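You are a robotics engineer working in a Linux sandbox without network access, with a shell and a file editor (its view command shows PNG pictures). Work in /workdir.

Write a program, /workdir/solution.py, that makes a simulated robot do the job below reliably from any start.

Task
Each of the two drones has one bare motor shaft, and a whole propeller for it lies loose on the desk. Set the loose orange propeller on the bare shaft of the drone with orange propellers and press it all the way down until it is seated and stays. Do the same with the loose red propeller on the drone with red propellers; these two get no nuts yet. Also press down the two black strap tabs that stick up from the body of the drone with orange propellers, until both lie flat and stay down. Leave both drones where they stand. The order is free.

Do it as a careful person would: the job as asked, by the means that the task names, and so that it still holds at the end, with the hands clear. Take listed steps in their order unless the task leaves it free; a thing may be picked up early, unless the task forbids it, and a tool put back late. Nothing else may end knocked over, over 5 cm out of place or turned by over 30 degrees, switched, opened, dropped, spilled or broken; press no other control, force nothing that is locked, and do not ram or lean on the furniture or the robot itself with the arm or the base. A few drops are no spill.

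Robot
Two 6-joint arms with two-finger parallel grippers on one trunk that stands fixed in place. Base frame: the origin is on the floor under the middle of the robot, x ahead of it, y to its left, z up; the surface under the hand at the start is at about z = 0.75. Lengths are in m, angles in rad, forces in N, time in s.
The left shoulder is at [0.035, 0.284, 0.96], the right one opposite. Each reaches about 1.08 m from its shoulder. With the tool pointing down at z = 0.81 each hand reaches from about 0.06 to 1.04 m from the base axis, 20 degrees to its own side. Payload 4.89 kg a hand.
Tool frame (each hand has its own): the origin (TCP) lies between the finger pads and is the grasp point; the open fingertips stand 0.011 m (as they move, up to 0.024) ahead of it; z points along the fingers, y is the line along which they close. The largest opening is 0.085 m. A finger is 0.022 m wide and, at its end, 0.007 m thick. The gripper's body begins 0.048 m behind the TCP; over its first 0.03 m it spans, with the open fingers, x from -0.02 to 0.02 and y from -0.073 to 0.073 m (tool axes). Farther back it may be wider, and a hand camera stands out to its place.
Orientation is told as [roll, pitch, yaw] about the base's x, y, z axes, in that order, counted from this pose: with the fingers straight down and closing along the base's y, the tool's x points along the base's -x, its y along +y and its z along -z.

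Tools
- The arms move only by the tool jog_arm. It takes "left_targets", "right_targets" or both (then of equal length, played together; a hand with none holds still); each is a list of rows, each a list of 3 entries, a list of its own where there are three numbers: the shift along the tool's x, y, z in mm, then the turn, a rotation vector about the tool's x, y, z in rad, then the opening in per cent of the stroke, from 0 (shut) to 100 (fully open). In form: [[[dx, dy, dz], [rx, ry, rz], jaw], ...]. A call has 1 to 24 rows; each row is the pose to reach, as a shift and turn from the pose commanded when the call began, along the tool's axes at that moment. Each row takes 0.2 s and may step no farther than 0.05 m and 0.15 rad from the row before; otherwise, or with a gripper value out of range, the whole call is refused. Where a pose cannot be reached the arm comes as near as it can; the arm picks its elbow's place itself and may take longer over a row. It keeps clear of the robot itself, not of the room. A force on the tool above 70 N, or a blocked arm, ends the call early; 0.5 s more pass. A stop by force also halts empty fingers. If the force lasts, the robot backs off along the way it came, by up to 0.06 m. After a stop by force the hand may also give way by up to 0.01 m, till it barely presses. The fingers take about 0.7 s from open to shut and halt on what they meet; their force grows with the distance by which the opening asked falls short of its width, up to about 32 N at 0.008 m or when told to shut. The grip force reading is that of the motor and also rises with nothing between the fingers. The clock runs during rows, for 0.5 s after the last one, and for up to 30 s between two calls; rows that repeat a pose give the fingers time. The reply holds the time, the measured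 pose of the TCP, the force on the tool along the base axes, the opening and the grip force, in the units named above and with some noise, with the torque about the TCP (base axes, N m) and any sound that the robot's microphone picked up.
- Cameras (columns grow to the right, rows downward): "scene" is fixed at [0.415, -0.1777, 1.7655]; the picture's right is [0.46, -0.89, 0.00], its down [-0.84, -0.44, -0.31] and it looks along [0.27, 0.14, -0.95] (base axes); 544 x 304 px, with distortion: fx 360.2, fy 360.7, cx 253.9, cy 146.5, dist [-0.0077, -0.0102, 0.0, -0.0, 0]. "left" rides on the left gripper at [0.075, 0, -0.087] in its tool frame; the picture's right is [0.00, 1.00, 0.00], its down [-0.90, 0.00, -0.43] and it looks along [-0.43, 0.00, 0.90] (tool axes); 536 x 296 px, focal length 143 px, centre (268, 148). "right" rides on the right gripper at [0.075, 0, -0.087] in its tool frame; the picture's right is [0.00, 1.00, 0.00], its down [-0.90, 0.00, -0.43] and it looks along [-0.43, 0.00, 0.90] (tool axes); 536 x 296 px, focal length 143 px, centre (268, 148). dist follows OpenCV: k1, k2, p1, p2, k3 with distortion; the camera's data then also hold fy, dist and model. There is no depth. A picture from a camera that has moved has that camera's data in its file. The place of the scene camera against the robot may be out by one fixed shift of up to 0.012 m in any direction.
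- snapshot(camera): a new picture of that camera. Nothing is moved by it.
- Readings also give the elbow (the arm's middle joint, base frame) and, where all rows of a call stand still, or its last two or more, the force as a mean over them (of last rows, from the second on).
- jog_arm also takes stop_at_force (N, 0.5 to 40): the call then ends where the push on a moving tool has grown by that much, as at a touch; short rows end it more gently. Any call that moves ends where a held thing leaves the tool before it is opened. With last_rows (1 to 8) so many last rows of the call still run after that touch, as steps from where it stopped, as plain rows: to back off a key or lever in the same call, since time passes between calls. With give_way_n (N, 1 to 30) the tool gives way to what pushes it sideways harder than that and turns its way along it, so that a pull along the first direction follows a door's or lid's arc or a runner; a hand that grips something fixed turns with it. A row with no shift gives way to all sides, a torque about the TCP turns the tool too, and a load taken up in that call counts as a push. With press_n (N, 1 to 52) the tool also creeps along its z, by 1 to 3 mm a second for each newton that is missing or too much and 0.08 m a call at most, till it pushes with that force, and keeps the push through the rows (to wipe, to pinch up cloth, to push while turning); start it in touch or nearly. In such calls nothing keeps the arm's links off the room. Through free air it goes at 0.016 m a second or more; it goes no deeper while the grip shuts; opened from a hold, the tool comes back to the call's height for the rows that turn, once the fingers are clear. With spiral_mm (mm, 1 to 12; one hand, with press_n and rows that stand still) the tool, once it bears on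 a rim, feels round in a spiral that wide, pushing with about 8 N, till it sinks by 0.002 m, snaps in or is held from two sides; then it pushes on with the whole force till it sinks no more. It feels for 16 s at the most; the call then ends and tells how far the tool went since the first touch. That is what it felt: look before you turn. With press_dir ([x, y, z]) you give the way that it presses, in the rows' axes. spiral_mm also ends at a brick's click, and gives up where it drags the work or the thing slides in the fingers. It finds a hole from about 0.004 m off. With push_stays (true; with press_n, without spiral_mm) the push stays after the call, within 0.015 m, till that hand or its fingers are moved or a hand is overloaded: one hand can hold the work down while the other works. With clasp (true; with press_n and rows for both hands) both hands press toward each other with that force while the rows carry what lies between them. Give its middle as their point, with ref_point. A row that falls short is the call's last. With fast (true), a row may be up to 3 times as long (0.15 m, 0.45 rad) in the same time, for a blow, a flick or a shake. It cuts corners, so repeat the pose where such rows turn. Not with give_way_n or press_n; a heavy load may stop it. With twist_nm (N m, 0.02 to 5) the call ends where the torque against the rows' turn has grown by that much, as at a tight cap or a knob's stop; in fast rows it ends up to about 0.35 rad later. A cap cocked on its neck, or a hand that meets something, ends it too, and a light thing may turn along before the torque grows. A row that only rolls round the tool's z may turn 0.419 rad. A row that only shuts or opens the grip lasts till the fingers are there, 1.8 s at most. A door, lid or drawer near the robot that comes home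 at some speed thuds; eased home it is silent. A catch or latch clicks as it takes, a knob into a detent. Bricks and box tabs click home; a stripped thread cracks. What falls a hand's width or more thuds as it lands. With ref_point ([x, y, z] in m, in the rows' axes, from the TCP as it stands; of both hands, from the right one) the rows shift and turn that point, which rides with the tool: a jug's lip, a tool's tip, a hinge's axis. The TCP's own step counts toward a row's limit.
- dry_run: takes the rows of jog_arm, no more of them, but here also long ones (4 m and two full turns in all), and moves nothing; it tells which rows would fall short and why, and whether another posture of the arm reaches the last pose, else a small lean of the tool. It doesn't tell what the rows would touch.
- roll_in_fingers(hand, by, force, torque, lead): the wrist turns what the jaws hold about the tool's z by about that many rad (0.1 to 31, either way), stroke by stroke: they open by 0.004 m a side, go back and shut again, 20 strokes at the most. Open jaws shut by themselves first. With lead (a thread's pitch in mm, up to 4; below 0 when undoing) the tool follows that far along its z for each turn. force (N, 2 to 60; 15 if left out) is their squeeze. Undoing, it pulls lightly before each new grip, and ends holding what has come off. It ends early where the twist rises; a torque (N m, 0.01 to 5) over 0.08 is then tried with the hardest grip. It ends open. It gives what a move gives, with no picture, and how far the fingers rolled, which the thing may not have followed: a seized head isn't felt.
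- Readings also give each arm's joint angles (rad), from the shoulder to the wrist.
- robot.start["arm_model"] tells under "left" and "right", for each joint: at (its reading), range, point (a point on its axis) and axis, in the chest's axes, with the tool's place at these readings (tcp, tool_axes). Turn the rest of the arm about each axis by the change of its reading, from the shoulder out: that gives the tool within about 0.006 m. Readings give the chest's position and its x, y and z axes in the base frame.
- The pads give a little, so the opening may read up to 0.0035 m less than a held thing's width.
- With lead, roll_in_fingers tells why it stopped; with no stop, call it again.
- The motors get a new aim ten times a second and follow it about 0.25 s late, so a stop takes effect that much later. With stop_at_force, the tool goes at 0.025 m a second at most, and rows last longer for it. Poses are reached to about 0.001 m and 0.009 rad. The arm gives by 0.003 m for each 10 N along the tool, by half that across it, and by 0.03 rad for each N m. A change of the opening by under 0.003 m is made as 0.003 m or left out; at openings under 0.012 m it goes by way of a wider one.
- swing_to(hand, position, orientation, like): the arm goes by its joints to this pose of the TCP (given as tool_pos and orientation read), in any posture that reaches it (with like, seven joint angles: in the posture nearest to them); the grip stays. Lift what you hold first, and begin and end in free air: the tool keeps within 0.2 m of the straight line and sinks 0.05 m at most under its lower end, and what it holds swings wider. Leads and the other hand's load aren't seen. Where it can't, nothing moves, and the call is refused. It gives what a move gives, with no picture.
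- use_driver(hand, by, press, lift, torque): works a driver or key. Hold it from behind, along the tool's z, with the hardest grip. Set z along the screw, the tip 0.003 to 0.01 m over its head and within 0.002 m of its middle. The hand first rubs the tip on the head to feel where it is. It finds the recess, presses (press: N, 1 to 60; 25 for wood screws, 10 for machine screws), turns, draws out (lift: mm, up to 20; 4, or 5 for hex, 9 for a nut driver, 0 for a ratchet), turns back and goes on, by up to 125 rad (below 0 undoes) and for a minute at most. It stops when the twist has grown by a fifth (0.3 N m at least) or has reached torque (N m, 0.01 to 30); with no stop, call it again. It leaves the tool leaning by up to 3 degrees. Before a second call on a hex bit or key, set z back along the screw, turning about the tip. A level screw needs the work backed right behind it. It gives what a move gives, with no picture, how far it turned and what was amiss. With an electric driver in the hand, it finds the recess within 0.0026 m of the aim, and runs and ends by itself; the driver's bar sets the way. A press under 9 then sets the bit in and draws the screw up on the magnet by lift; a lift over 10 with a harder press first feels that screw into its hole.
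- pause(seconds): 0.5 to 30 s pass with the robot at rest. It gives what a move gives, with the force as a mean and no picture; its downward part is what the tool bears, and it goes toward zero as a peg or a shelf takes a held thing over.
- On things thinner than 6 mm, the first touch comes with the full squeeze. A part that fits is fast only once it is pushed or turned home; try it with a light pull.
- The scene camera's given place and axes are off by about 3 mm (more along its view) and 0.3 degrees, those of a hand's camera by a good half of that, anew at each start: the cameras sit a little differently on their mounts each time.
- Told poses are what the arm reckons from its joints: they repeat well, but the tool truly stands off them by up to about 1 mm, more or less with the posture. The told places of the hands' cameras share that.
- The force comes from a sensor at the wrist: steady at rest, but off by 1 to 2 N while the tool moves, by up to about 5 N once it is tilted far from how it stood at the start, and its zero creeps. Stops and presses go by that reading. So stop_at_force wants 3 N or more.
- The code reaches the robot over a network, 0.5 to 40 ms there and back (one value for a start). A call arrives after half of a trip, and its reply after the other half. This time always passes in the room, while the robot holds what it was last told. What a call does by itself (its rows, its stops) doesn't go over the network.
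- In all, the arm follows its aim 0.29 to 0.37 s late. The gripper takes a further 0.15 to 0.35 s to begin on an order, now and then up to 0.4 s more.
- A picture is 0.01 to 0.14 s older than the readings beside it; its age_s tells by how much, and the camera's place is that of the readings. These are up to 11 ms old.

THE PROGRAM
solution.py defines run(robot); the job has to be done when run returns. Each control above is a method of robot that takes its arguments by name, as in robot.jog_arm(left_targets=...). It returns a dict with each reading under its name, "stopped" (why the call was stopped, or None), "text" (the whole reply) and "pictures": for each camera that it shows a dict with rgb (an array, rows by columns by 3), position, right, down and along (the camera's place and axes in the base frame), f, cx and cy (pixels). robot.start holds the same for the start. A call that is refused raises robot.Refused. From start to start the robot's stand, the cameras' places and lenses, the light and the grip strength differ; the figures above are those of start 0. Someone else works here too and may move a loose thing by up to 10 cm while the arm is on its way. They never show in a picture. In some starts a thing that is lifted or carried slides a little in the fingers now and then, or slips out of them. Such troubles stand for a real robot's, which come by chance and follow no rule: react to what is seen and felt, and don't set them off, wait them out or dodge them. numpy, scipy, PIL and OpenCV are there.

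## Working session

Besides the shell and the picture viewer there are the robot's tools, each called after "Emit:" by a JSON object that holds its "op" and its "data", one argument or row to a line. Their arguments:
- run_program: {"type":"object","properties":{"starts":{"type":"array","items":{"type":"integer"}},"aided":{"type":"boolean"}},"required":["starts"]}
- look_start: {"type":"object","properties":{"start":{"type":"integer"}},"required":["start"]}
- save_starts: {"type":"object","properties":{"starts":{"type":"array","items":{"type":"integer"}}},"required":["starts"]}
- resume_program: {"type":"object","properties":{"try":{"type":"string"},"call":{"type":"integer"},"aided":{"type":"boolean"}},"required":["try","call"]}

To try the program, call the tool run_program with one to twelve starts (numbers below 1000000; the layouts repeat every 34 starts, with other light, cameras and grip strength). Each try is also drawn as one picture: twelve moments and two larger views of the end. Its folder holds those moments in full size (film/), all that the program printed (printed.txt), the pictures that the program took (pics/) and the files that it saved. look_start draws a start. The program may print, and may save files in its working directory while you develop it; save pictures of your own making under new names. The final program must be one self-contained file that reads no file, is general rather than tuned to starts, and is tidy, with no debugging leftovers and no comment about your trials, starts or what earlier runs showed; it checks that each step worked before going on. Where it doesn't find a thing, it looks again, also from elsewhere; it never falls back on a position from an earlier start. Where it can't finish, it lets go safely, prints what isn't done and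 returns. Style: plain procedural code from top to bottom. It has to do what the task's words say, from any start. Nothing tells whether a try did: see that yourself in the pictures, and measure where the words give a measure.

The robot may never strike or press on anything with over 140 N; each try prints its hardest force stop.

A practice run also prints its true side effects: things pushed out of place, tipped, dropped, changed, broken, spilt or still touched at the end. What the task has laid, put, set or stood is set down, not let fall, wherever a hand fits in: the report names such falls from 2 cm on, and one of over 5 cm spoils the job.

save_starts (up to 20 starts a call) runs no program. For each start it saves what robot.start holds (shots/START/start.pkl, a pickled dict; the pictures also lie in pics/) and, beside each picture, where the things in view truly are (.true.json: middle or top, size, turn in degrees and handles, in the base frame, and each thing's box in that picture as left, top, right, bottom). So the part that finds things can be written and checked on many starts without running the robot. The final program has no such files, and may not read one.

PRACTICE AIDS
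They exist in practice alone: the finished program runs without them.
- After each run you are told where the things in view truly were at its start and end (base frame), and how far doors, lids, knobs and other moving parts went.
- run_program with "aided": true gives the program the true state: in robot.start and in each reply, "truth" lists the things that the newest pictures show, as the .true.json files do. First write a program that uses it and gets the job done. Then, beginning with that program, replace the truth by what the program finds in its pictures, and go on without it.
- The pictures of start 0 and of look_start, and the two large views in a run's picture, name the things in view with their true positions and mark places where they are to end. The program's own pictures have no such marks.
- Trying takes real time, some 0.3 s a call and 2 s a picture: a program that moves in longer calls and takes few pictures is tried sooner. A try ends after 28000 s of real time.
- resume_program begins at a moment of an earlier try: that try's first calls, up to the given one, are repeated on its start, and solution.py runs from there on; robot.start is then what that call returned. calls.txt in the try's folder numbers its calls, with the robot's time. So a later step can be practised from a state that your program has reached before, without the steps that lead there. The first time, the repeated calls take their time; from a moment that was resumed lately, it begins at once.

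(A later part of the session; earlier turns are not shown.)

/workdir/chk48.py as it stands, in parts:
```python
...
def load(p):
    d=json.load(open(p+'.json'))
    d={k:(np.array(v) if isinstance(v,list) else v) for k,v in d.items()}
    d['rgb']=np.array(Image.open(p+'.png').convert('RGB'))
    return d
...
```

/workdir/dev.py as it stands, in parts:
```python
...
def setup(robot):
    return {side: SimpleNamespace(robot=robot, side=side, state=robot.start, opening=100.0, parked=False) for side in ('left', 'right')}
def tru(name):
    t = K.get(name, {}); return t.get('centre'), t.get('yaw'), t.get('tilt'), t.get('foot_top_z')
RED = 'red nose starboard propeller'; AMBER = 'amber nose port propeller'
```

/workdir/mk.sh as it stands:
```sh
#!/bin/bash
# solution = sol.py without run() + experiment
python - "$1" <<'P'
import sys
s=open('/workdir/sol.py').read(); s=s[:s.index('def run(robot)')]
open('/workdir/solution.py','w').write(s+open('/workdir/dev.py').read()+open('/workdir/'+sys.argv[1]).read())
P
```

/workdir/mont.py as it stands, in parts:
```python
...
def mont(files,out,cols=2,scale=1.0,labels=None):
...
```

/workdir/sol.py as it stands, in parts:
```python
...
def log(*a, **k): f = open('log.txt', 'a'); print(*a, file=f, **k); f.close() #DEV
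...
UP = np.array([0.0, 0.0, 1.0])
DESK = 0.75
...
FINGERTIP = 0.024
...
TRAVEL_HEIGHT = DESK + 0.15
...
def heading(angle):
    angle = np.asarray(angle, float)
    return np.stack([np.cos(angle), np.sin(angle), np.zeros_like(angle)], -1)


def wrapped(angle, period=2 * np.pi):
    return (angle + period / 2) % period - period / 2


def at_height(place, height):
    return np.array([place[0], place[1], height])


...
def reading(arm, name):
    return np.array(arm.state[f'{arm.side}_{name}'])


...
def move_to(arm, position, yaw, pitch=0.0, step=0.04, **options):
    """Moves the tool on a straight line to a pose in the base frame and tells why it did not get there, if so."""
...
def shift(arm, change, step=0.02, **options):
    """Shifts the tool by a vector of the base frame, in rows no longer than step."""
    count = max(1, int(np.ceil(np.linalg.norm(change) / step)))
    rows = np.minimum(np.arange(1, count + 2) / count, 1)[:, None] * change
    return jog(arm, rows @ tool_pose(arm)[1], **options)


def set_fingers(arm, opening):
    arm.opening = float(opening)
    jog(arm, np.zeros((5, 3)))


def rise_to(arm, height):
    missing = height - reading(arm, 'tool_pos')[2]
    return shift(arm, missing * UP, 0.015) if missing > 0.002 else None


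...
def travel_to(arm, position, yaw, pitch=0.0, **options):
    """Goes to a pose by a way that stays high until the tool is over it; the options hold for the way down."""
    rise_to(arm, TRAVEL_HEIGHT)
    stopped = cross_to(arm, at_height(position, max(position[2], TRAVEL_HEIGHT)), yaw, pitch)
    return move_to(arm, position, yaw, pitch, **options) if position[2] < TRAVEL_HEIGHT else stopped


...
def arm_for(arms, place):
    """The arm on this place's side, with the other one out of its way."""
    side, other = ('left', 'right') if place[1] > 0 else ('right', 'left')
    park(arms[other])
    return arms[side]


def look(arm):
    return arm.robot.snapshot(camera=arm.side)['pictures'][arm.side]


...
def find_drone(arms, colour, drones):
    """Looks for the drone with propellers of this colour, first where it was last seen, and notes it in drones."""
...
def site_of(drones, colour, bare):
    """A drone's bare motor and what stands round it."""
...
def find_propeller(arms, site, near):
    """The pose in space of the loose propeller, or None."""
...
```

```bash
cd /workdir && cat runs/065_start52/log.txt | grep -v -E "^  (tab|drone|shaft|floor|hole)" | cut -c1-170 | head -170; cat dev.py
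```

```text
  propeller orange [ 0.754 -0.378  0.756  0.     0.     0.515]
  held [2.1 1.6] 0.0137 19.4
DROP (-0.005, -0.001) orange ([0.727, -0.201, 0.785], -103.0, 30, [0.751, 0.82])
  tilted [0.881 0.063 0.761] 68 0.53 0
  tilted [ 0.733 -0.188  0.778] 32 0.8 3
  propeller orange [ 0.733 -0.188  0.778 -0.535 -0.131  0.328]
RESCUE
     move_by_blade:757 z 0.900 w 0.0271  ([0.727, -0.201, 0.785], -103.0, 30, [0.751, 0.82]) 
     move_by_blade:757 z 0.807 w 0.0271  ([0.727, -0.201, 0.785], -103.0, 30, [0.751, 0.82]) 
     move_by_blade:758 z 0.779 w 0.0271 STOP ([0.727, -0.201, 0.785], -103.0, 29, [0.751, 0.82]) 
     move_by_blade:759 z 0.779 w 0.0156  ([0.726, -0.201, 0.784], -103.0, 24, [0.751, 0.817]) 
  blade [ 0.698 -0.162  0.758] taken 0.7791 0.0156 [ 0.5 -0.8  0.6] 29.3
     move_by_blade:767 z 0.836 w 0.0156  ([0.726, -0.201, 0.841], -103.0, 24, [0.808, 0.874]) 
     move_by_blade:768 z 0.837 w 0.0156  ([0.746, -0.392, 0.843], -103.0, 24, [0.809, 0.876]) 
     move_by_blade:769 z 0.777 w 0.0156 STOP ([0.749, -0.392, 0.779], -100.0, 20, [0.751, 0.807]) 
  set down [ 0.7197 -0.3519  0.7771] 0.0156 : the force on the t
     move_by_blade:771 z 0.777 w 0.0269  ([0.751, -0.394, 0.757], -96.0, 0, [0.753, 0.761]) 
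  propeller orange [ 0.757 -0.378  0.756  0.     0.     0.388]
  held [2.  1.6] 0.0137 16.9
DROP (0.01, -0.006) orange ([0.737, -0.182, 0.78], -94.0, 30, [0.751, 0.81])
  tilted [0.877 0.06  0.769] 67 0.52 0
  tilted [ 0.741 -0.168  0.771] 37 0.81 3
  propeller orange [ 0.741 -0.168  0.771 -0.638  0.03   0.43 ]
RESCUE
     move_by_hub:737 z 0.900 w 0.0233  ([0.737, -0.182, 0.78], -94.0, 30, [0.751, 0.81]) 
     move_by_hub:737 z 0.820 w 0.0233  ([0.737, -0.182, 0.78], -94.0, 30, [0.751, 0.81]) 
     move_by_hub:737 z 0.792 w 0.0233 STOP ([0.737, -0.182, 0.78], -94.0, 29, [0.751, 0.809]) 
  by hub failed 2.26 1 0.003 0.7665892001627378 stopped in row 12 (right hand): the force on the t
     move_by_hub:745 z 0.792 w 0.0233  ([0.737, -0.182, 0.78], -94.0, 29, [0.751, 0.809]) 
  tilted [ 0.74  -0.169  0.77 ] 41 0.82 3
  propeller orange [ 0.74  -0.169  0.77  -0.685  0.208  0.437]
RESCUE
     move_by_hub:737 z 0.900 w 0.0240  ([0.737, -0.182, 0.78], -94.0, 29, [0.751, 0.809]) 
     move_by_hub:737 z 0.819 w 0.0240  ([0.737, -0.182, 0.78], -94.0, 29, [0.751, 0.809]) 
     move_by_hub:737 z 0.791 w 0.0240 STOP ([0.737, -0.183, 0.779], -94.0, 29, [0.751, 0.808]) 
  by hub failed 2.27 1 0.005 0.7657281192998657 stopped in row 13 (right hand): the force on the t
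     move_by_hub:745 z 0.791 w 0.0240  ([0.737, -0.183, 0.779], -94.0, 29, [0.751, 0.808]) 
  tilted [0.876 0.056 0.77 ] 70 0.51 0
  tilted [ 0.74 -0.17  0.77] 34 0.82 3
  propeller orange [ 0.74  -0.17   0.77  -0.586  0.045  0.431]
RESCUE
     move_by_hub:737 z 0.900 w 0.0233  ([0.736, -0.183, 0.779], -94.0, 29, [0.751, 0.808]) 
     move_by_hub:737 z 0.819 w 0.0233  ([0.736, -0.183, 0.779], -94.0, 29, [0.751, 0.808]) 
     move_by_hub:737 z 0.791 w 0.0233 STOP ([0.737, -0.183, 0.779], -94.0, 28, [0.751, 0.807]) 
  by hub failed 2.27 1 0.003 0.765734658099318 stopped in row 13 (right hand): the force on the t
     move_by_hub:745 z 0.791 w 0.0233  ([0.737, -0.183, 0.779], -94.0, 28, [0.751, 0.807]) 
  tilted [0.874 0.057 0.777] 69 0.54 0
  tilted [ 0.741 -0.17   0.768] 31 0.82 3
  propeller orange [ 0.741 -0.17   0.768 -0.546  0.043  0.43 ]
RESCUE
     move_by_blade:757 z 0.900 w 0.0271  ([0.737, -0.183, 0.779], -94.0, 28, [0.751, 0.807]) 
     move_by_blade:757 z 0.804 w 0.0271  ([0.737, -0.183, 0.779], -94.0, 28, [0.751, 0.807]) 
     move_by_blade:758 z 0.778 w 0.0271 STOP ([0.737, -0.183, 0.779], -94.0, 28, [0.751, 0.807]) 
     move_by_blade:759 z 0.779 w 0.0161  ([0.739, -0.18, 0.778], -91.0, 27, [0.751, 0.805]) 
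  blade [ 0.701 -0.145  0.755] taken 0.7792 0.0161 [ 0.2 -0.1  2.7] 27.3
     move_by_blade:767 z 0.836 w 0.0161  ([0.737, -0.182, 0.835], -94.0, 26, [0.807, 0.862]) MOVED 4
     move_by_blade:768 z 0.837 w 0.0161  ([0.75, -0.39, 0.835], -94.0, 27, [0.808, 0.862]) 
     move_by_blade:769 z 0.778 w 0.0156 STOP ([0.751, -0.391, 0.775], -93.0, 24, [0.751, 0.8]) 
  set down [ 0.7147 -0.3536  0.7784] 0.0156 : the force on the t
     move_by_blade:771 z 0.778 w 0.0271  ([0.751, -0.395, 0.757], -94.0, 0, [0.753, 0.761]) 
  propeller orange [ 0.755 -0.38   0.756  0.     0.     0.425]
  held [2.  2.3] 0.0137 18.9
DROP (0.003, -0.006) orange ([0.748, -0.188, 0.785], -78.0, 37, [0.751, 0.819])
  tilted [ 0.749 -0.177  0.773] 42 0.78 3
  propeller orange [ 0.749 -0.177  0.773 -0.729 -0.064  0.692]
RESCUE
     move_by_blade:757 z 0.900 w 0.0276  ([0.748, -0.188, 0.785], -78.0, 37, [0.751, 0.819]) 
     move_by_blade:757 z 0.807 w 0.0276  ([0.748, -0.188, 0.785], -78.0, 37, [0.751, 0.819]) 
     move_by_blade:758 z 0.779 w 0.0276 STOP ([0.749, -0.188, 0.785], -77.0, 37, [0.751, 0.819]) 
     move_by_blade:759 z 0.779 w 0.0156  ([0.749, -0.187, 0.784], -77.0, 36, [0.751, 0.817]) 
  blade [ 0.704 -0.166  0.759] taken 0.7791 0.0156 [-0.1 -1.2  1.9] 25.9
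     move_by_blade:767 z 0.836 w 0.0156  ([0.75, -0.189, 0.839], -77.0, 35, [0.805, 0.873]) 
     move_by_blade:768 z 0.837 w 0.0156  ([0.755, -0.389, 0.84], -77.0, 36, [0.806, 0.874]) 
     move_by_blade:769 z 0.779 w 0.0156 STOP ([0.754, -0.388, 0.784], -79.0, 37, [0.751, 0.817]) 
  set down [ 0.7097 -0.366   0.7787] 0.0156 : the force on the t
     move_by_blade:771 z 0.779 w 0.0269  ([0.756, -0.399, 0.757], -79.0, 0, [0.753, 0.761]) 
  propeller orange [ 0.757 -0.383  0.756  0.     0.     0.698]
  held [2.3 2. ] 0.0137 19.8
DROP (0.02, -0.0) orange ([0.736, -0.179, 0.778], -93.0, 28, [0.751, 0.806])
  tilted [ 0.739 -0.165  0.77 ] 38 0.78 3
  propeller orange [ 0.739 -0.165  0.77  -0.633  0.211  0.451]
RESCUE
     move_by_blade:757 z 0.900 w 0.0276  ([0.736, -0.179, 0.778], -93.0, 28, [0.751, 0.806]) 
     move_by_blade:757 z 0.811 w 0.0276  ([0.736, -0.179, 0.778], -93.0, 28, [0.751, 0.806]) 
     move_by_blade:758 z 0.778 w 0.0276 STOP ([0.736, -0.179, 0.778], -93.0, 28, [0.751, 0.806]) 
     move_by_blade:759 z 0.779 w 0.0151  ([0.737, -0.177, 0.779], -93.0, 27, [0.751, 0.806]) 
  blade [ 0.698 -0.141  0.762] taken 0.7788 0.0151 [-1.3 -0.6  1.5] 23.1
     move_by_blade:767 z 0.836 w 0.0151  ([0.737, -0.177, 0.834], -93.0, 27, [0.809, 0.86]) MOVED 8
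     move_by_blade:768 z 0.836 w 0.0151  ([0.751, -0.392, 0.834], -93.0, 27, [0.809, 0.86]) 
     move_by_blade:769 z 0.778 w 0.0151 STOP ([0.752, -0.391, 0.777], -93.0, 27, [0.751, 0.804]) 
  set down [ 0.7134 -0.3541  0.7779] 0.0151 : the force on the t
     move_by_blade:771 z 0.778 w 0.0276  ([0.751, -0.397, 0.757], -94.0, 0, [0.753, 0.761]) 
  DRONE MOVED [-0.    -0.    -0.068]
  propeller orange [ 0.756 -0.382  0.756  0.     0.     0.431]
  held [2.3 1.6] 0.0137 18.8
  propeller red [0.769 0.38  0.756 0.    0.    0.807]
  held [1.7 2. ] 0.0137 18.7
DROP (-0.005, -0.002) red ([0.742, 0.188, 0.763], -57.0, 12, [0.746, 0.78])
  tilted [0.745 0.215 0.784] 54 0.38 3
  tilted [0.743 0.202 0.77 ] 20 0.5 3
  tilted [0.742 0.2   0.766] 19 0.54 3
  propeller red [ 0.742  0.2    0.766  0.113 -0.314 -0.709]
RESCUE
     move_by_hub:737 z 0.900 w 0.0240  ([0.742, 0.188, 0.763], -57.0, 12, [0.746, 0.78]) 
     move_by_hub:737 z 0.815 w 0.0240  ([0.742, 0.188, 0.763], -57.0, 12, [0.746, 0.78]) 
     move_by_hub:737 z 0.780 w 0.0240 STOP ([0.742, 0.188, 0.763], -57.0, 12, [0.746, 0.78]) 
     move_by_hub:737 z 0.781 w 0.0168  ([0.743, 0.188, 0.764], -55.0, 11, [0.748, 0.779]) 
     move_by_hub:737 z 0.782 w 0.0168  ([0.751, 0.194, 0.764], -59.0, 11, [0.749, 0.779]) MOVED 9
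     move_by_hub:737 z 0.782 w 0.0137  ([0.752, 0.195, 0.765], -51.0, 11, [0.748, 0.783]) 
  by hub -2.54 1 0.002 0.0137 18.7 [-0.7 -0.3  0.1]
     move_by_hub:741 z 0.794 w 0.0137  ([0.715, 0.18, 0.777], -51.0, 10, [0.759, 0.794]) MOVED 2
     move_by_hub:742 z 0.836 w 0.0137  ([0.715, 0.179, 0.819], -51.0, 10, [0.802, 0.837]) 
     move_by_hub:742 z 0.836 w 0.0137  ([0.78, 0.376, 0.82], -51.0, 11, [0.801, 0.838]) 
     move_by_hub:742 z 0.799 w 0.0137  ([0.779, 0.375, 0.782], -51.0, 10, [0.764, 0.799]) 
     move_by_hub:742 z 0.776 w 0.0137 STOP ([0.779, 0.375, 0.759], -51.0, 10, [0.742, 0.775]) 
     move_by_hub:742 z 0.776 w 0.0204  ([0.78, 0.375, 0.754], -51.0, 0, [0.75, 0.758]) 
  DRONE MOVED [-0.001  0.    -0.061]
  propeller red [0.778 0.387 0.756 0.    0.    1.498]
  held [2.6 1.8] 0.0137 19.4
DROP (-0.012, 0.001) red ([0.728, 0.209, 0.76], -78.0, 8, [0.748, 0.772])
  detour [0.6978 0.1772 0.9189] [0.8618 0.0996 0.9566] -0.24679938779914945
  tilted [0.731 0.22  0.762] 10 0.86 3
  propeller red [ 0.731  0.22   0.762 -0.163 -0.042  1.01 ]
RESCUE
     move_by_hub:737 z 0.900 w 0.0240  ([0.728, 0.209, 0.76], -78.0, 8, [0.748, 0.772]) 
     move_by_hub:737 z 0.811 w 0.0240  ([0.728, 0.209, 0.76], -78.0, 8, [0.748, 0.772]) 
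     move_by_hub:737 z 0.778 w 0.0240 STOP ([0.728, 0.209, 0.76], -78.0, 8, [0.748, 0.772]) 
     move_by_hub:737 z 0.779 w 0.0173  ([0.727, 0.209, 0.76], -78.0, 8, [0.748, 0.772]) 
     move_by_hub:737 z 0.781 w 0.0173  ([0.725, 0.206, 0.759], -78.0, 3, [0.752, 0.766]) 
     move_by_hub:737 z 0.781 w 0.0137  ([0.725, 0.204, 0.759], -79.0, 1, [0.754, 0.763]) 
  by hub -1.87 -1 0.006 0.0137 19.0 [-0.4 -0.7  3.1]
     move_by_hub:741 z 0.792 w 0.0137  ([0.686, 0.204, 0.77], -79.0, 1, [0.766, 0.775]) 
     move_by_hub:742 z 0.836 w 0.0137  ([0.686, 0.205, 0.814], -79.0, 1, [0.809, 0.818]) 
     move_by_hub:742 z 0.836 w 0.0137  ([0.763, 0.366, 0.814], -80.0, 1, [0.809, 0.818]) 
     move_by_hub:742 z 0.799 w 0.0137  ([0.763, 0.367, 0.777], -80.0, 1, [0.771, 0.782]) 
     move_by_hub:742 z 0.776 w 0.0137 STOP ([0.764, 0.367, 0.754], -79.0, 0, [0.75, 0.758]) 
     move_by_hub:742 z 0.776 w 0.0199  ([0.764, 0.367, 0.754], -80.0, 0, [0.75, 0.758]) 
  propeller red [0.766 0.377 0.756 0.    0.    0.996]
  held [2.2 2.1] 0.0137 19.7
DROP (-0.008, 0.002) red ([0.744, 0.195, 0.76], -70.0, 18, [0.733, 0.788])
  detour [0.6978 0.1752 0.9193] [0.8614 0.0987 0.9566] -0.25804938779914943
  tilted [0.747 0.206 0.766] 9 0.63 3
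  propeller red [ 0.747  0.206  0.766  0.069 -0.143 -0.972]
RESCUE
     move_by_blade:757 z 0.900 w 0.0276  ([0.744, 0.195, 0.76], -70.0, 18, [0.733, 0.788]) 
     move_by_blade:757 z 0.821 w 0.0276  ([0.744, 0.195, 0.76], -70.0, 18, [0.733, 0.788]) 
     move_by_blade:758 z 0.779 w 0.0276  ([0.744, 0.195, 0.76], -70.0, 18, [0.733, 0.788]) 
     move_by_blade:759 z 0.779 w 0.0108  ([0.744, 0.195, 0.76], -69.0, 18, [0.733, 0.788]) 
  blade [0.767 0.249 0.772] taken 0.7794 0.0108 [-0.3 -0.7  1.2] 21.0
     move_by_blade:767 z 0.892 w 0.0108  ([0.743, 0.195, 0.872], -69.0, 19, [0.844, 0.9]) 
     move_by_blade:768 z 0.892 w 0.0060 STOP ([0.789, 0.403, 0.754], -8.0, 1, [0.749, 0.759]) 
  set down [0.7859 0.3848 0.8918] 0.006  the held thing left
     move_by_blade:771 z 0.892 w 0.0269  ([0.789, 0.403, 0.754], -8.0, 0, [0.75, 0.758]) 
  propeller red [0.778 0.411 0.756 0.    0.    0.152]
  held [2.1 2.4] 0.0137 20.9
DROP (0.01, -0.003) red ([0.749, 0.186, 0.759], 74.0, 0, [0.755, 0.763])
  detour [0.6905 0.1678 0.9168] [0.8614 0.0987 0.9566] -0.2542993877991493
  tilted [0.738 0.179 0.763] 11 0.7 3
  propeller red [ 0.738  0.179  0.763 -0.159 -0.104 -0.503]
RESCUE
     move_by_blade:757 z 0.900 w 0.0269  ([0.749, 0.186, 0.759], 74.0, 0, [0.755, 0.763]) 
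     move_by_blade:757 z 0.804 w 0.0269  ([0.749, 0.186, 0.759], 74.0, 0, [0.755, 0.763]) 
     move_by_blade:758 z 0.793 w 0.0269 STOP ([0.749, 0.186, 0.759], 74.0, 0, [0.755, 0.763]) 
     move_by_blade:759 z 0.793 w 0.0060  ([0.749, 0.186, 0.759], 74.0, 0, [0.755, 0.763]) 
     move_by_blade:761 z 0.793 w 0.0000  ([0.749, 0.186, 0.759], 74.0, 0, [0.755, 0.763]) 
  blade [0.738 0.226 0.755] taken 0.7932 0.0 [-0.1 -0.4  0.4] 29.4
     move_by_blade:769 z 0.789 w 0.0000  ([0.749, 0.186, 0.759], 74.0, 0, [0.755, 0.763]) 
     move_by_blade:769 z 0.774 w 0.0000  ([0.749, 0.186, 0.759], 74.0, 0, [0.755, 0.763]) 
  set down [0.7694 0.4276 0.7742] 0.0 
     move_by_blade:771 z 0.774 w 0.0269  ([0.749, 0.186, 0.759], 74.0, 0, [0.755, 0.763]) 
import pickle
np.set_printoptions(precision=4, suppress=True)
K = {}
def look(arm):
    r = arm.robot.snapshot(camera=arm.side)
    for t in r.get('truth') or []: K[t['name']] = t
    return r['pictures'][arm.side]
def setup(robot):
    return {side: SimpleNamespace(robot=robot, side=side, state=robot.start, opening=100.0, parked=False) for side in ('left', 'right')}
def tru(name):
    t = K.get(name, {}); return t.get('centre'), t.get('yaw'), t.get('tilt'), t.get('foot_top_z')
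RED = 'red nose starboard propeller'; AMBER = 'amber nose port propeller'
```

```bash
cd /workdir && ls runs/065_start52 runs/065_start52/pics | head -30; ls runs/065_start52/pics/*.png | wc -l; head -5 runs/065_start52/calls.txt; wc -l runs/065_start52/calls.txt; cat chk48.py | head -30; cat mont.py
```

```text
runs/065_start52:
calls.txt
film
film.png
log.txt
pics
printed.txt
solution.py

runs/065_start52/pics:
000_left.json
000_left.png
000_right.json
000_right.png
000_scene.json
000_scene.png
003_right.json
003_right.png
006_right.json
006_right.png
008_right.json
008_right.png
012_left.json
012_left.png
016_right.json
016_right.png
018_right.json
018_right.png
022_right.json
022_right.png
300
1 2.6 s jog_arm
2 4.7 s jog_arm
3 4.7 s snapshot
4 6.5 s jog_arm
5 6.5 s snapshot
720 runs/065_start52/calls.txt
import json,numpy as np,solution as S,cv2
from PIL import Image
def load(p):
    d=json.load(open(p+'.json'))
    d={k:(np.array(v) if isinstance(v,list) else v) for k,v in d.items()}
    d['rgb']=np.array(Image.open(p+'.png').convert('RGB'))
    return d
if __name__=='__main__':
  for n in ('034','085','095','097','122','145','154'):
    pic=load(f'runs/058_start48/pics/{n}_right')
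    red,green,_=S.channels(pic)
    cam=pic['position']
    grid=S.level_grid(S.at_height(cam,S.LOOSE_HEIGHT),0.25,0.45,0.004)
    redness=cv2.blur(S.sample(pic,red-green,grid),(7,7))
    likely=grid[(redness>cv2.blur(redness,(31,31))+4)&S.in_view(pic,grid)]
    likely=likely[(likely[:,1]<-0.28)&(likely[:,1]>-0.5)]
    f=S.propellers_at(pic,likely,S.LOOSE_HEIGHT,2)
    for pose,sc in f:
        bl=S.placed(pose,S.BLADES+S.LOOSE_HEIGHT*S.UP)
        _,g,b=(S.sample(pic,c,bl) for c in S.channels(pic))
        print(n,np.round(pose,3),round(sc,2),S.blade_colour(pic,bl),round(float(np.median((g-b)/(g+b+20))),3),np.round(S.blade_scores(pic,bl[None]),2))
import cv2,sys,numpy as np
def mont(files,out,cols=2,scale=1.0,labels=None):
    ims=[]
    for i,f in enumerate(files):
        im=cv2.imread(f) if isinstance(f,str) else f
        im=cv2.resize(im,None,fx=scale,fy=scale,interpolation=cv2.INTER_CUBIC)
        if labels is not None: cv2.putText(im,str(labels[i]),(5,18),0,0.6,(0,255,255),2)
        ims.append(im)
    h=max(i.shape[0] for i in ims);w=max(i.shape[1] for i in ims)
    rows=(len(ims)+cols-1)//cols
    M=np.zeros((rows*h,cols*w,3),np.uint8)
    for i,im in enumerate(ims):
        M[i//cols*h:i//cols*h+im.shape[0],i%cols*w:i%cols*w+im.shape[1]]=im
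    cv2.imwrite(out,M)
if __name__=='__main__':
    mont(sys.argv[4:],sys.argv[1],int(sys.argv[2]),float(sys.argv[3]),labels=[f.split('/')[-1] for f in sys.argv[4:]])
```

```bash
cd /workdir && python - <<'P'
import glob,json,numpy as np
for f in sorted(glob.glob('runs/065_start52/pics/*.json')):
    d=json.load(open(f)); p=d['position']
    print(f.split('/')[-1][:-5],np.round(p,3),end=' | ')
P
```

```text
000_left [0.47  0.13  1.156] | 000_right [ 0.612 -0.345  1.104] | 000_scene [ 0.95  -0.176  1.734] | 003_right [ 0.779 -0.199  1.101] | 006_right [ 0.812 -0.132  1.052] | 008_right [ 0.78  -0.201  1.101] | 012_left [0.796 0.109 1.05 ] | 016_right [ 0.813 -0.131  1.052] | 018_right [ 0.746 -0.206  1.081] | 022_right [ 0.745 -0.208  0.948] | 027_right [ 0.746 -0.371  0.922] | 029_right [ 0.743 -0.372  0.894] | 035_right [ 0.752 -0.383  0.908] | 042_right [ 0.746 -0.212  1.016] | 045_right [ 0.816 -0.133  1.05 ] | 047_right [ 0.753 -0.378  1.081] | 050_right [ 0.777 -0.057  1.012] | 052_right [ 0.784 -0.09   1.012] | 054_right [ 0.778 -0.018  1.01 ] | 057_right [ 0.762 -0.226  1.012] | 059_right [ 0.682 -0.296  1.012] | 061_right [ 0.681 -0.156  1.011] | 064_right [ 0.638 -0.117  0.988] | 066_right [ 0.637 -0.118  0.895] | 069_right [ 0.638 -0.118  0.867] | 071_right [ 0.638 -0.118  0.867] | 074_right [ 0.637 -0.118  0.924] | 077_right [ 0.657 -0.308  0.925] | 079_right [ 0.659 -0.307  0.866] | 082_right [ 0.659 -0.307  0.866] | 085_right [ 0.814 -0.132  1.051] | 088_right [ 0.752 -0.379  1.082] | 091_right [ 0.746 -0.206  0.948] | 097_right [ 0.75  -0.37   0.922] | 099_right [ 0.749 -0.372  0.894] | 105_right [ 0.755 -0.381  0.908] | 112_right [ 0.749 -0.196  1.015] | 114_right [ 0.814 -0.132  1.051] | 117_right [ 0.752 -0.378  1.081] | 119_right [ 0.778 -0.058  1.011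] | 121_right [ 0.785 -0.089  1.012] | 123_right [ 0.78  -0.024  1.01 ] | 126_right [ 0.761 -0.225  1.011] | 128_right [ 0.681 -0.295  1.011] | 130_right [ 0.681 -0.154  1.011] | 133_right [ 0.73  -0.156  1.016] | 135_right [ 0.73  -0.156  0.936] | 136_right [ 0.73  -0.156  0.936] | 138_right [ 0.728 -0.155  0.908] | 139_right [ 0.728 -0.155  0.908] | 141_right [ 0.728 -0.155  0.908] | 145_right [ 0.812 -0.13   1.052] | 147_right [ 0.752 -0.379  1.08 ] | 150_right [ 0.745 -0.149  1.01 ] | 152_right [ 0.663 -0.22   1.011] | 154_right [ 0.663 -0.079  1.011] | 157_right [ 0.728 -0.157  1.016] | 159_right [ 0.729 -0.156  0.935] | 160_right [ 0.729 -0.156  0.935] | 162_right [ 0.727 -0.155  0.907] | 163_right [ 0.727 -0.155  0.907] | 165_right [ 0.727 -0.155  0.907] | 169_right [ 0.812 -0.13   1.051] | 171_right [ 0.753 -0.378  1.08 ] | 173_right [ 0.775 -0.052  1.011] | 176_right [ 0.783 -0.082  1.012] | 178_right [ 0.78  -0.023  1.011] | 180_right [ 0.765 -0.228  1.012] | 182_right [ 0.685 -0.297  1.011] | 184_right [ 0.685 -0.157  1.012] | 187_right [ 0.729 -0.158  1.016] | 189_right [ 0.729 -0.158  0.935] | 190_right [ 0.729 -0.158  0.935] | 192_right [ 0.727 -0.156  0.908] | 193_right [ 0.727 -0.156  0.908] | 195_right [ 0.727 -0.156  0.908] | 199_right [ 0.81  -0.13   1.052] | 201_right [ 0.754 -0.379  1.082] | 203_right [ 0.775 -0.05   1.01 ] | 205_right [ 0.782 -0.083  1.012] | 207_right [ 0.779 -0.022  1.011] | 209_right [ 0.766 -0.229  1.012] | 212_right [ 0.686 -0.298  1.011] | 214_right [ 0.686 -0.157  1.011] | 216_right [ 0.637 -0.106  0.988] | 218_right [ 0.636 -0.106  0.893] | 220_right [ 0.637 -0.106  0.867] | 223_right [ 0.637 -0.106  0.868] | 225_right [ 0.635 -0.107  0.924] | 227_right [ 0.65  -0.314  0.926] | 230_right [ 0.65  -0.314  0.867] | 232_right [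 0.65  -0.314  0.867] | 235_right [ 0.811 -0.13   1.052] | 237_right [ 0.752 -0.379  1.081] | 240_right [ 0.746 -0.206  0.948] | 245_right [ 0.748 -0.371  0.922] | 247_right [ 0.746 -0.374  0.894] | 253_right [ 0.755 -0.383  0.908] | 259_right [ 0.751 -0.205  1.016] | 261_right [ 0.812 -0.129  1.051] | 263_right [ 0.752 -0.379  1.081] | 265_right [ 0.757 -0.159  1.01 ] | 268_right [ 0.676 -0.229  1.011] | 270_right [ 0.677 -0.088  1.011] | 272_right [ 0.631 -0.147  0.988] | 274_right [ 0.631 -0.148  0.896] | 276_right [ 0.631 -0.146  0.867] | 278_right [ 0.631 -0.146  0.867] | 281_right [ 0.631 -0.147  0.924] | 283_right [ 0.636 -0.347  0.924] | 285_right [ 0.636 -0.347  0.866] | 287_right [ 0.636 -0.347  0.866] | 290_right [ 0.811 -0.128  1.051] | 293_right [ 0.754 -0.38   1.081] | 296_right [ 0.746 -0.207  0.948] | 300_right [ 0.748 -0.377  0.921] | 302_right [ 0.746 -0.379  0.894] | 308_right [ 0.756 -0.387  0.907] | 314_right [ 0.743 -0.188  1.015] | 316_right [ 0.812 -0.129  1.052] | 318_right [ 0.755 -0.378  1.082] | 320_right [ 0.744 -0.144  1.011] | 322_right [ 0.665 -0.215  1.01 ] | 324_right [ 0.666 -0.074  1.012] | 327_right [ 0.633 -0.103  0.989] | 329_right [ 0.633 -0.102  0.899] | 331_right [ 0.633 -0.102  0.867] | 333_right [ 0.633 -0.102  0.867] | 335_right [ 0.633 -0.102  0.924] | 337_right [ 0.648 -0.316  0.924] | 340_right [ 0.648 -0.316  0.866] | 342_right [ 0.648 -0.316  0.866] | 345_right [ 0.81  -0.128  1.051] | 347_right [ 0.754 -0.379  1.081] | 350_right [ 0.74  -0.2    0.948] | 354_right [ 0.749 -0.373  0.922] | 357_right [ 0.747 -0.374  0.894] | 362_right [ 0.754 -0.386  0.908] | 371_left [0.798 0.115 1.05 ] | 373_left [0.765 0.21  1.081] | 377_left [0.765 0.21  0.948] | 381_left [0.758 0.38  0.921] | 383_left [0.76  0.379 0.89 ] | 388_left [0.774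 0.38  0.904] | 395_left [0.763 0.214 1.014] | 397_left [0.798 0.116 1.05 ] | 399_left [0.77  0.381 1.08 ] | 401_left [0.78  0.191 1.01 ] | 403_left [0.698 0.121 1.01 ] | 405_left [0.7   0.262 1.01 ] | 407_left [0.791 0.23  1.01 ] | 409_left [0.71 0.16 1.01] | 411_left [0.71  0.3   1.009] | 413_left [0.78  0.45  1.081] | 415_left [0.777 0.188 1.011] | 417_left [0.7   0.119 1.011] | 419_left [0.699 0.258 1.011] | 422_left [0.728 0.192 1.015] | 424_left [0.728 0.191 0.93 ] | 425_left [0.728 0.191 0.93 ] | 427_left [0.728 0.191 0.896] | 428_left [0.728 0.191 0.896] | 430_left [0.728 0.191 0.896] | 432_left [0.739 0.198 0.897] | 434_left [0.738 0.198 0.897] | 436_left [0.702 0.184 0.909] | 438_left [0.702 0.183 0.951] | 440_left [0.765 0.379 0.951] | 442_left [0.766 0.378 0.914] | 444_left [0.766 0.378 0.891] | 446_left [0.766 0.378 0.891] | 450_left [0.798 0.115 1.049] | 452_left [0.769 0.381 1.08 ] | 455_left [0.772 0.214 0.948] | 459_left [0.77  0.382 0.92 ] | 461_left [0.772 0.381 0.89 ] | 466_left [0.783 0.39  0.904] | 473_left [0.776 0.226 1.015] | 477_left [0.796 0.115 1.051] | 479_left [0.769 0.381 1.079] | 481_left [0.747 0.215 1.01 ] | 483_left [0.667 0.146 1.01 ] | 485_left [0.668 0.286 1.01 ] | 487_left [0.734 0.23  1.015] | 489_left [0.734 0.23  0.926] | 490_left [0.734 0.23  0.926] | 492_left [0.733 0.228 0.893] | 493_left [0.733 0.228 0.894] | 495_left [0.733 0.228 0.894] | 497_left [0.731 0.216 0.896] | 500_left [0.731 0.215 0.896] | 502_left [0.691 0.214 0.908] | 504_left [0.691 0.215 0.951] | 506_left [0.768 0.377 0.951] | 508_left [0.768 0.376 0.914] | 510_left [0.768 0.378 0.891] | 512_left [0.768 0.378 0.891] | 515_left [0.796 0.116 1.049] | 517_left [0.769 0.38  1.081] | 520_left [0.773 0.214 0.947] | 524_left [0.756 0.375 0.92 ] | 526_left [0.759 0.375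 0.891] | 532_left [0.773 0.379 0.904] | 538_left [0.776 0.222 1.015] | 542_left [0.797 0.116 1.049] | 544_left [0.768 0.381 1.081] | 546_left [0.797 0.233 1.01 ] | 548_left [0.717 0.162 1.01 ] | 550_left [0.718 0.304 1.011] | 552_left [0.735 0.182 0.988] | 554_left [0.734 0.182 0.908] | 557_left [0.735 0.182 0.866] | 559_left [0.736 0.182 0.867] | 561_left [0.734 0.182 0.979] | 563_left [0.752 0.318 0.979] | 565_left [0.752 0.318 0.979] | 568_left [0.796 0.115 1.05 ] | 570_left [0.769 0.38  1.081] | 573_left [0.772 0.213 0.947] | 577_left [0.77  0.417 0.92 ] | 579_left [0.771 0.417 0.89 ] | 585_left [0.784 0.409 0.904] | 591_left [0.772 0.203 1.014] | 595_left [0.797 0.116 1.05 ] | 597_left [0.768 0.38  1.081] | 599_left [0.755 0.174 1.011] | 601_left [0.675 0.106 1.01 ] | 603_left [0.676 0.246 1.01 ] | 605_left [0.736 0.301 0.987] | 607_left [0.737 0.301 0.891] | 609_left [0.737 0.302 0.881] | 612_left [0.737 0.302 0.881] | 614_left [0.737 0.302 0.881] | 618_left [0.769 0.504 0.876] | 620_left [0.767 0.503 0.862] | 622_left [0.767 0.503 0.862] | 625_left [0.796 0.116 1.049] | 627_left [0.768 0.38  1.082] | 629_left [0.755 0.175 1.011] | 631_left [0.676 0.107 1.011] | 633_left [0.676 0.245 1.01 ] | 636_left [0.736 0.302 0.987] | 638_left [0.735 0.302 0.897] | 640_left [0.736 0.303 0.88 ] | 642_left [0.735 0.302 0.88 ] | 644_left [0.735 0.302 0.881] | 648_left [0.766 0.502 0.876] | 650_left [0.766 0.503 0.861] | 652_left [0.766 0.503 0.861] | 655_left [0.795 0.117 1.052] | 657_left [0.767 0.379 1.081] | 659_left [0.755 0.175 1.01 ] | 662_left [0.676 0.106 1.01 ] | 664_left [0.676 0.245 1.011] | 666_left [0.734 0.303 0.987] | 668_left [0.735 0.303 0.897] | 670_left [0.735 0.302 0.871] | 672_left [0.735 0.302 0.871] | 674_left [0.735 0.302 0.873] | 678_left [0.766 0.503 0.866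] | 680_left [0.767 0.503 0.862] | 682_left [0.767 0.503 0.862] | 685_left [0.796 0.116 1.051] | 688_left [0.767 0.38  1.08 ] | 690_left [0.761 0.174 1.01 ] | 692_left [0.68  0.105 1.011] | 694_left [0.68  0.245 1.01 ] | 696_left [0.733 0.3   0.987] | 698_left [0.732 0.3   0.9  ] | 700_left [0.733 0.3   0.874] | 702_left [0.733 0.3   0.874] | 704_left [0.733 0.3   0.874] | 708_left [0.759 0.503 0.872] | 710_left [0.759 0.502 0.862] | 712_left [0.759 0.502 0.862] | 715_left [0.797 0.116 1.05 ] | 718_left [0.769 0.38  1.081] | 720_left [0.759 0.174 1.01 ] | 722_left [0.68  0.105 1.011] | 724_left [0.68  0.244 1.01 ] | 726_left [0.736 0.192 1.015] | 728_left [0.738 0.193 0.929] | 729_left [0.738 0.193 0.929] | 731_left [0.738 0.195 0.895] | 732_left [0.738 0.195 0.895] | 734_left [0.738 0.195 0.896] | 736_left [0.744 0.182 0.897] | 738_left [0.744 0.182 0.897] | 740_left [0.706 0.197 0.909] | 742_left [0.707 0.197 0.952] | 744_left [0.767 0.384 0.951] | 746_left [0.768 0.382 0.913] | 748_left [0.767 0.382 0.893] | 750_left [0.767 0.382 0.893] | 753_left [0.796 0.115 1.051] | 755_left [0.77  0.381 1.08 ] | 758_left [0.78  0.215 0.949] | 763_left [0.761 0.368 0.921] | 765_left [0.763 0.368 0.89 ] | 770_left [0.773 0.379 0.904] | 
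```

```bash
cd /workdir && cat > cm.py <<'P'
import sys,glob,cv2,numpy as np
from mont import mont
d=sys.argv[1]; ims=[];L=[]
for n in sys.argv[2:]:
    f=glob.glob(f'runs/{d}/pics/{int(n):03d}_*.png')[0]
    ims.append(cv2.imread(f)[0:230,268-130:268+130]);L.append(n)
mont(ims,'t.png',4,1.7,L)
P
python cm.py 065_start52 320 329 333 335 415 424 427 430 432 434 436 450
```

```text
(no output)
```

View /workdir/t.png

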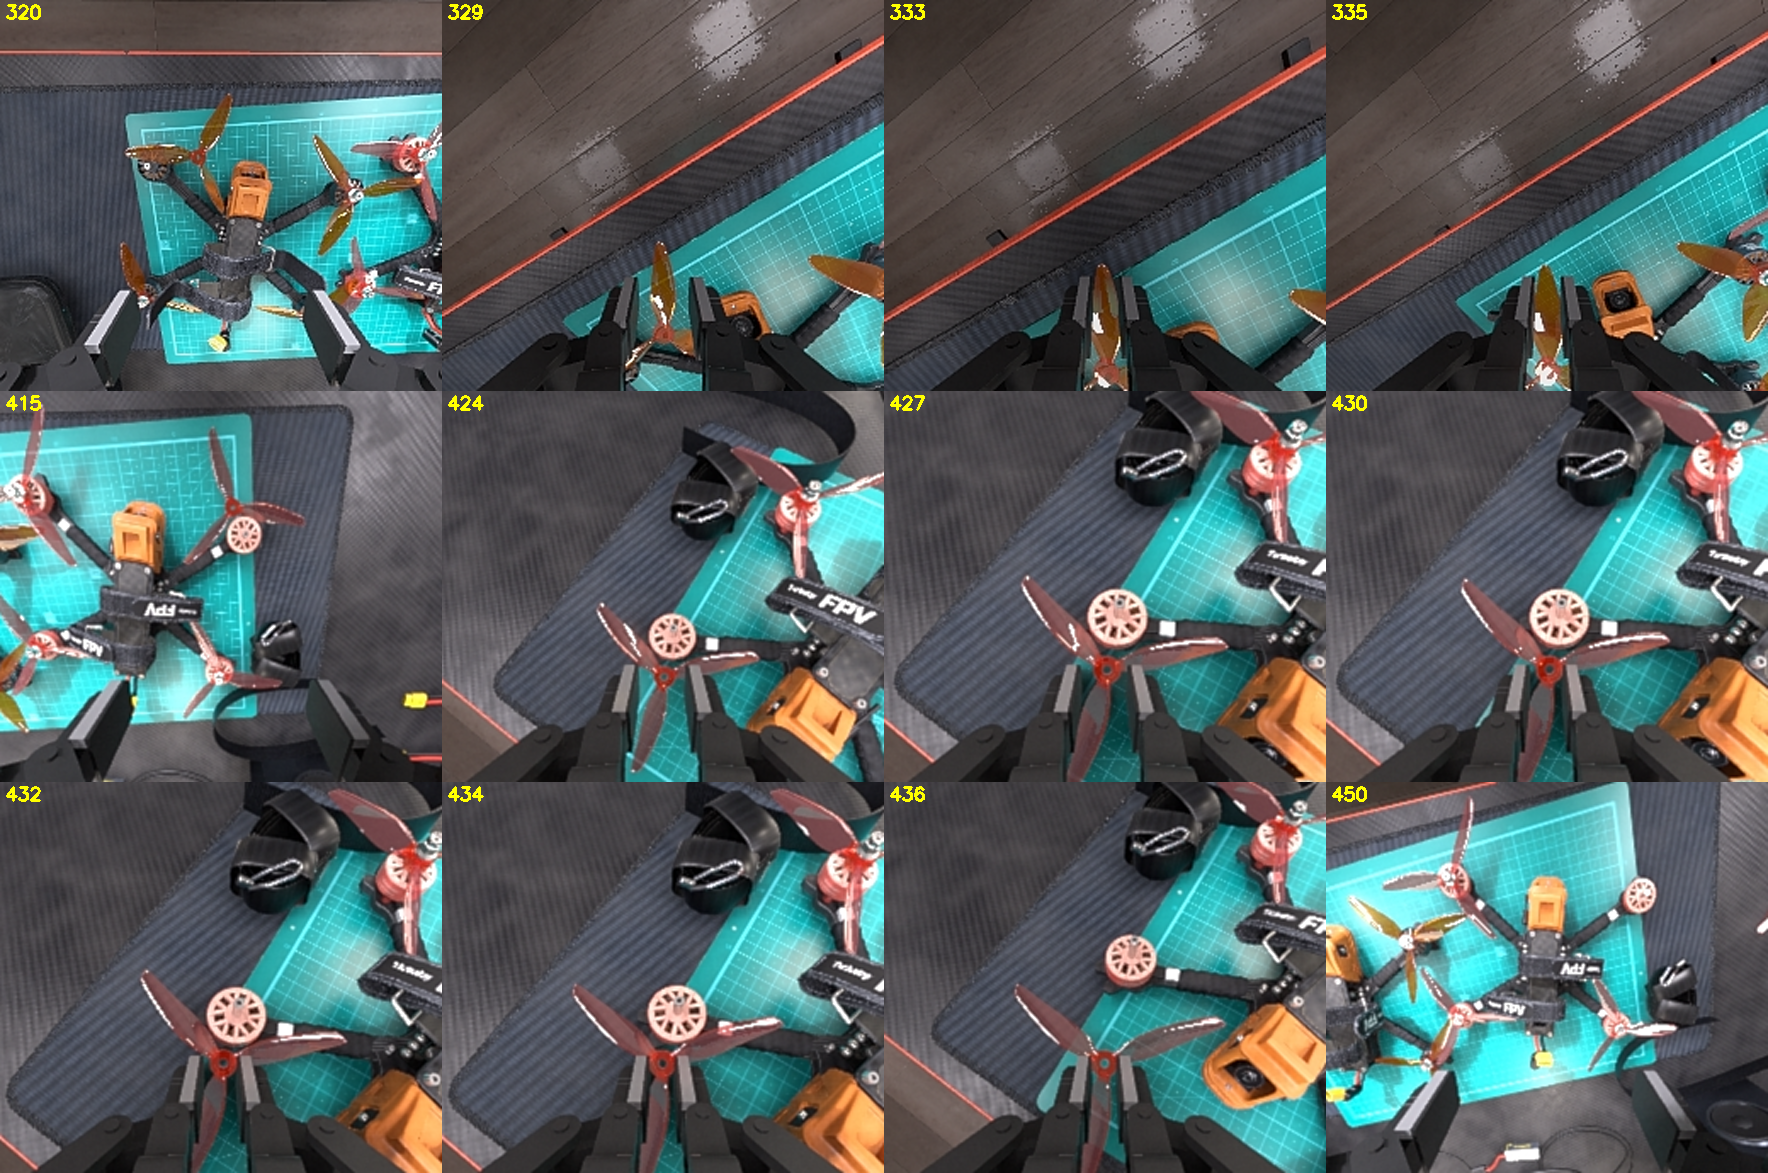

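```bash
cd /workdir && cat > e203.py <<'P'
NAME = {'orange': AMBER, 'red': RED}
def run(robot):
    arms = setup(robot); drones = {}
    find_drone(arms, 'orange', drones); find_drone(arms, 'red', drones)
    for colour in ('orange', 'red'):
        site = site_of(drones, colour, np.argmin(drones[colour].mounted))
        near = site.motor + 0.16 * heading(site.outward)
        for k, r in enumerate((0.020, 0.026, 0.032, 0.038, 0.046)):
            pose = find_propeller(arms, site, near)
            if pose is None: log('lost'); break
            near = pose[:3]
            arm = arm_for(arms, pose)
            a = min(wrapped(pose[5] + np.arange(3) * 2 * np.pi / 3), key=lambda a: abs(wrapped(a, np.pi)))
            yaw = wrapped(a, np.pi); p = at_height(pose[:3] + r * heading(a), DESK)
            arm.opening = 32.0
            travel_to(arm, p + (0.02 + FINGERTIP) * UP, yaw)
            move_to(arm, p + (FINGERTIP - 0.01) * UP, yaw, step=0.003, stop_at_force=3)
            look(arm); log(colour, r, 'down z %.4f' % reading(arm, 'tool_pos')[2], reading(arm, 'force'), tru(NAME[colour]))
            for o in (15, 10):
                set_fingers(arm, o)
                look(arm); log('    close', o, 'z %.4f w %.4f f %.1f' % (reading(arm, 'tool_pos')[2], reading(arm, 'grip_width'), reading(arm, 'grip_force')), reading(arm, 'force'), tru(NAME[colour]))
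                if reading(arm, 'grip_force') > 10: break
            here = reading(arm, 'tool_pos')
            shift(arm, 0.012 * UP + 0.01 * heading(a), 0.005)
            look(arm); log('    lifted z %.4f w %.4f f %.1f' % (reading(arm, 'tool_pos')[2], reading(arm, 'grip_width'), reading(arm, 'grip_force')), tru(NAME[colour]))
            move_to(arm, here, yaw, step=0.004, stop_at_force=3)
            set_fingers(arm, 32); rise_to(arm, TRAVEL_HEIGHT)
P
./mk.sh e203.py
```

```text
(no output)
```

Emit:
{"op": "run_program", "data": {
  "starts": [2],
  "aided": true
}}

```text
start 2: the program ran to its end; ended at 214 s after 162 calls; force stops 0; side effects: none; picture: runs/066_start2/film.png
truly, at the start (base frame, m): amber drone nose port motor middle [0.745, -0.205, 0.776], turned to -0.0 degrees (shut 0.0, open 360.0); red drone nose starboard motor middle [0.765, 0.209, 0.776], turned to 0.0 degrees (shut 0.0, open 360.0); amber drone nose strap tab middle [0.839, -0.075, 0.808], turned to 70.0 degrees (shut 0.0, open 70.0); amber drone tail strap tab middle [0.864, -0.201, 0.817], turned to 70.0 degrees (shut 0.0, open 70.0); amber nose port propeller middle [0.75, -0.396, 0.757], turned -90.0 degrees; red drone nose strap tab middle [0.827, 0.147, 0.796], turned to -0.0 degrees (shut 0.0, open 70.0); red drone nose battery strap middle [0.822, 0.122, 0.79], slid to -0.0 (shut -0.003, open 0.003); red nose port propeller middle [0.74, 0.019, 0.786], turned -89.0 degrees; amber drone nose battery strap middle [0.831, -0.13, 0.797], slid to -0.0 (shut -0.003, open 0.003); red drone nose port motor middle [0.736, 0.031, 0.775], turned to 0.3 degrees (shut 0.0, open 360.0); red-propeller drone middle [0.817, 0.109, 0.777], turned -99.0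 degrees; amber-propeller drone middle [0.825, -0.126, 0.777], turned -99.0 degrees; red drone tail battery strap middle [0.861, 0.09, 0.792], slid to -0.0 (shut -0.003, open 0.003); amber tail port propeller middle [0.868, -0.221, 0.788], turned -90.0 degrees; red drone tail strap tab middle [0.857, 0.065, 0.797], turned to -0.0 degrees (shut 0.0, open 70.0); red nose starboard propeller middle [0.763, 0.371, 0.754], turned -90.0 degrees
truly, at the end (base frame, m): amber drone nose port motor middle [0.745, -0.205, 0.776], turned to -0.0 degrees (shut 0.0, open 360.0); red drone nose starboard motor middle [0.765, 0.209, 0.776], turned to 0.0 degrees (shut 0.0, open 360.0); amber drone nose strap tab middle [0.839, -0.075, 0.808], turned to 70.0 degrees (shut 0.0, open 70.0); amber drone tail strap tab middle [0.864, -0.201, 0.817], turned to 70.0 degrees (shut 0.0, open 70.0); red nose starboard propeller middle [0.754, 0.409, 0.754], turned -145.0 degrees; yellow battery plug middle [0.949, 0.424, 0.754], turned -180.0 degrees; tied strap bundle middle [0.881, 0.247, 0.77], turned -88.0 degrees; propeller nut middle [0.897, 0.187, 0.794], turned -90.0 degrees; red tail starboard propeller middle [0.895, 0.199, 0.786], turned -90.0 degrees; red drone tail starboard motor middle [0.897, 0.187, 0.776], turned to -0.3 degrees (shut 0.0, open 360.0); neck strap middle [0.98, 0.26, 0.763], its own corners [[0.989, 0.388, 0.751], [0.92, 0.301, 0.753], [0.92, 0.301, 0.774], [0.992, 0.389, 0.772]], 36% lying open; red drone nose strap tab middle [0.827, 0.147, 0.796], turned to -0.0 degrees (shut 0.0, open 70.0); blue battery plug middle [1.039, 0.424, 0.754], turned -180.0 degrees; yellow battery middle [0.945, 0.6, 0.768], turned -90.0 degrees; blue battery black lead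 middle [1.033, 0.498, 0.758]; second speaker middle [1.078, 0.3, 0.837], turned -86.0 degrees
truly, parts that move: amber drone nose port motor turns from 0 (shut) to 360 (open) degrees: -0 at the start, -0 to -0 on the way, -0 at the end; red drone nose starboard motor turns from 0 (shut) to 360 (open) degrees: 0 at the start, 0 to 0 on the way, 0 at the end; amber drone nose strap tab turns from 0 (shut) to 70 (open) degrees: 70 at the start, 70 to 70 on the way, 70 at the end; amber drone tail strap tab turns from 0 (shut) to 70 (open) degrees: 70 at the start, 70 to 70 on the way, 70 at the end; red drone nose strap tab turns from 0 (shut) to 70 (open) degrees: -0 at the start, -0 to -0 on the way, -0 at the end; red drone nose battery strap slides from -3 (shut) to 3 (open) mm: -0 at the start, -0 to -0 on the way, -0 at the end; amber drone nose battery strap slides from -3 (shut) to 3 (open) mm: -0 at the start, -0 to -0 on the way, -0 at the end; red drone nose port motor turns from 0 (shut) to 360 (open) degrees: 0.3 at the start, 0.3 to 0.3 on the way, 0.3 at the end
```

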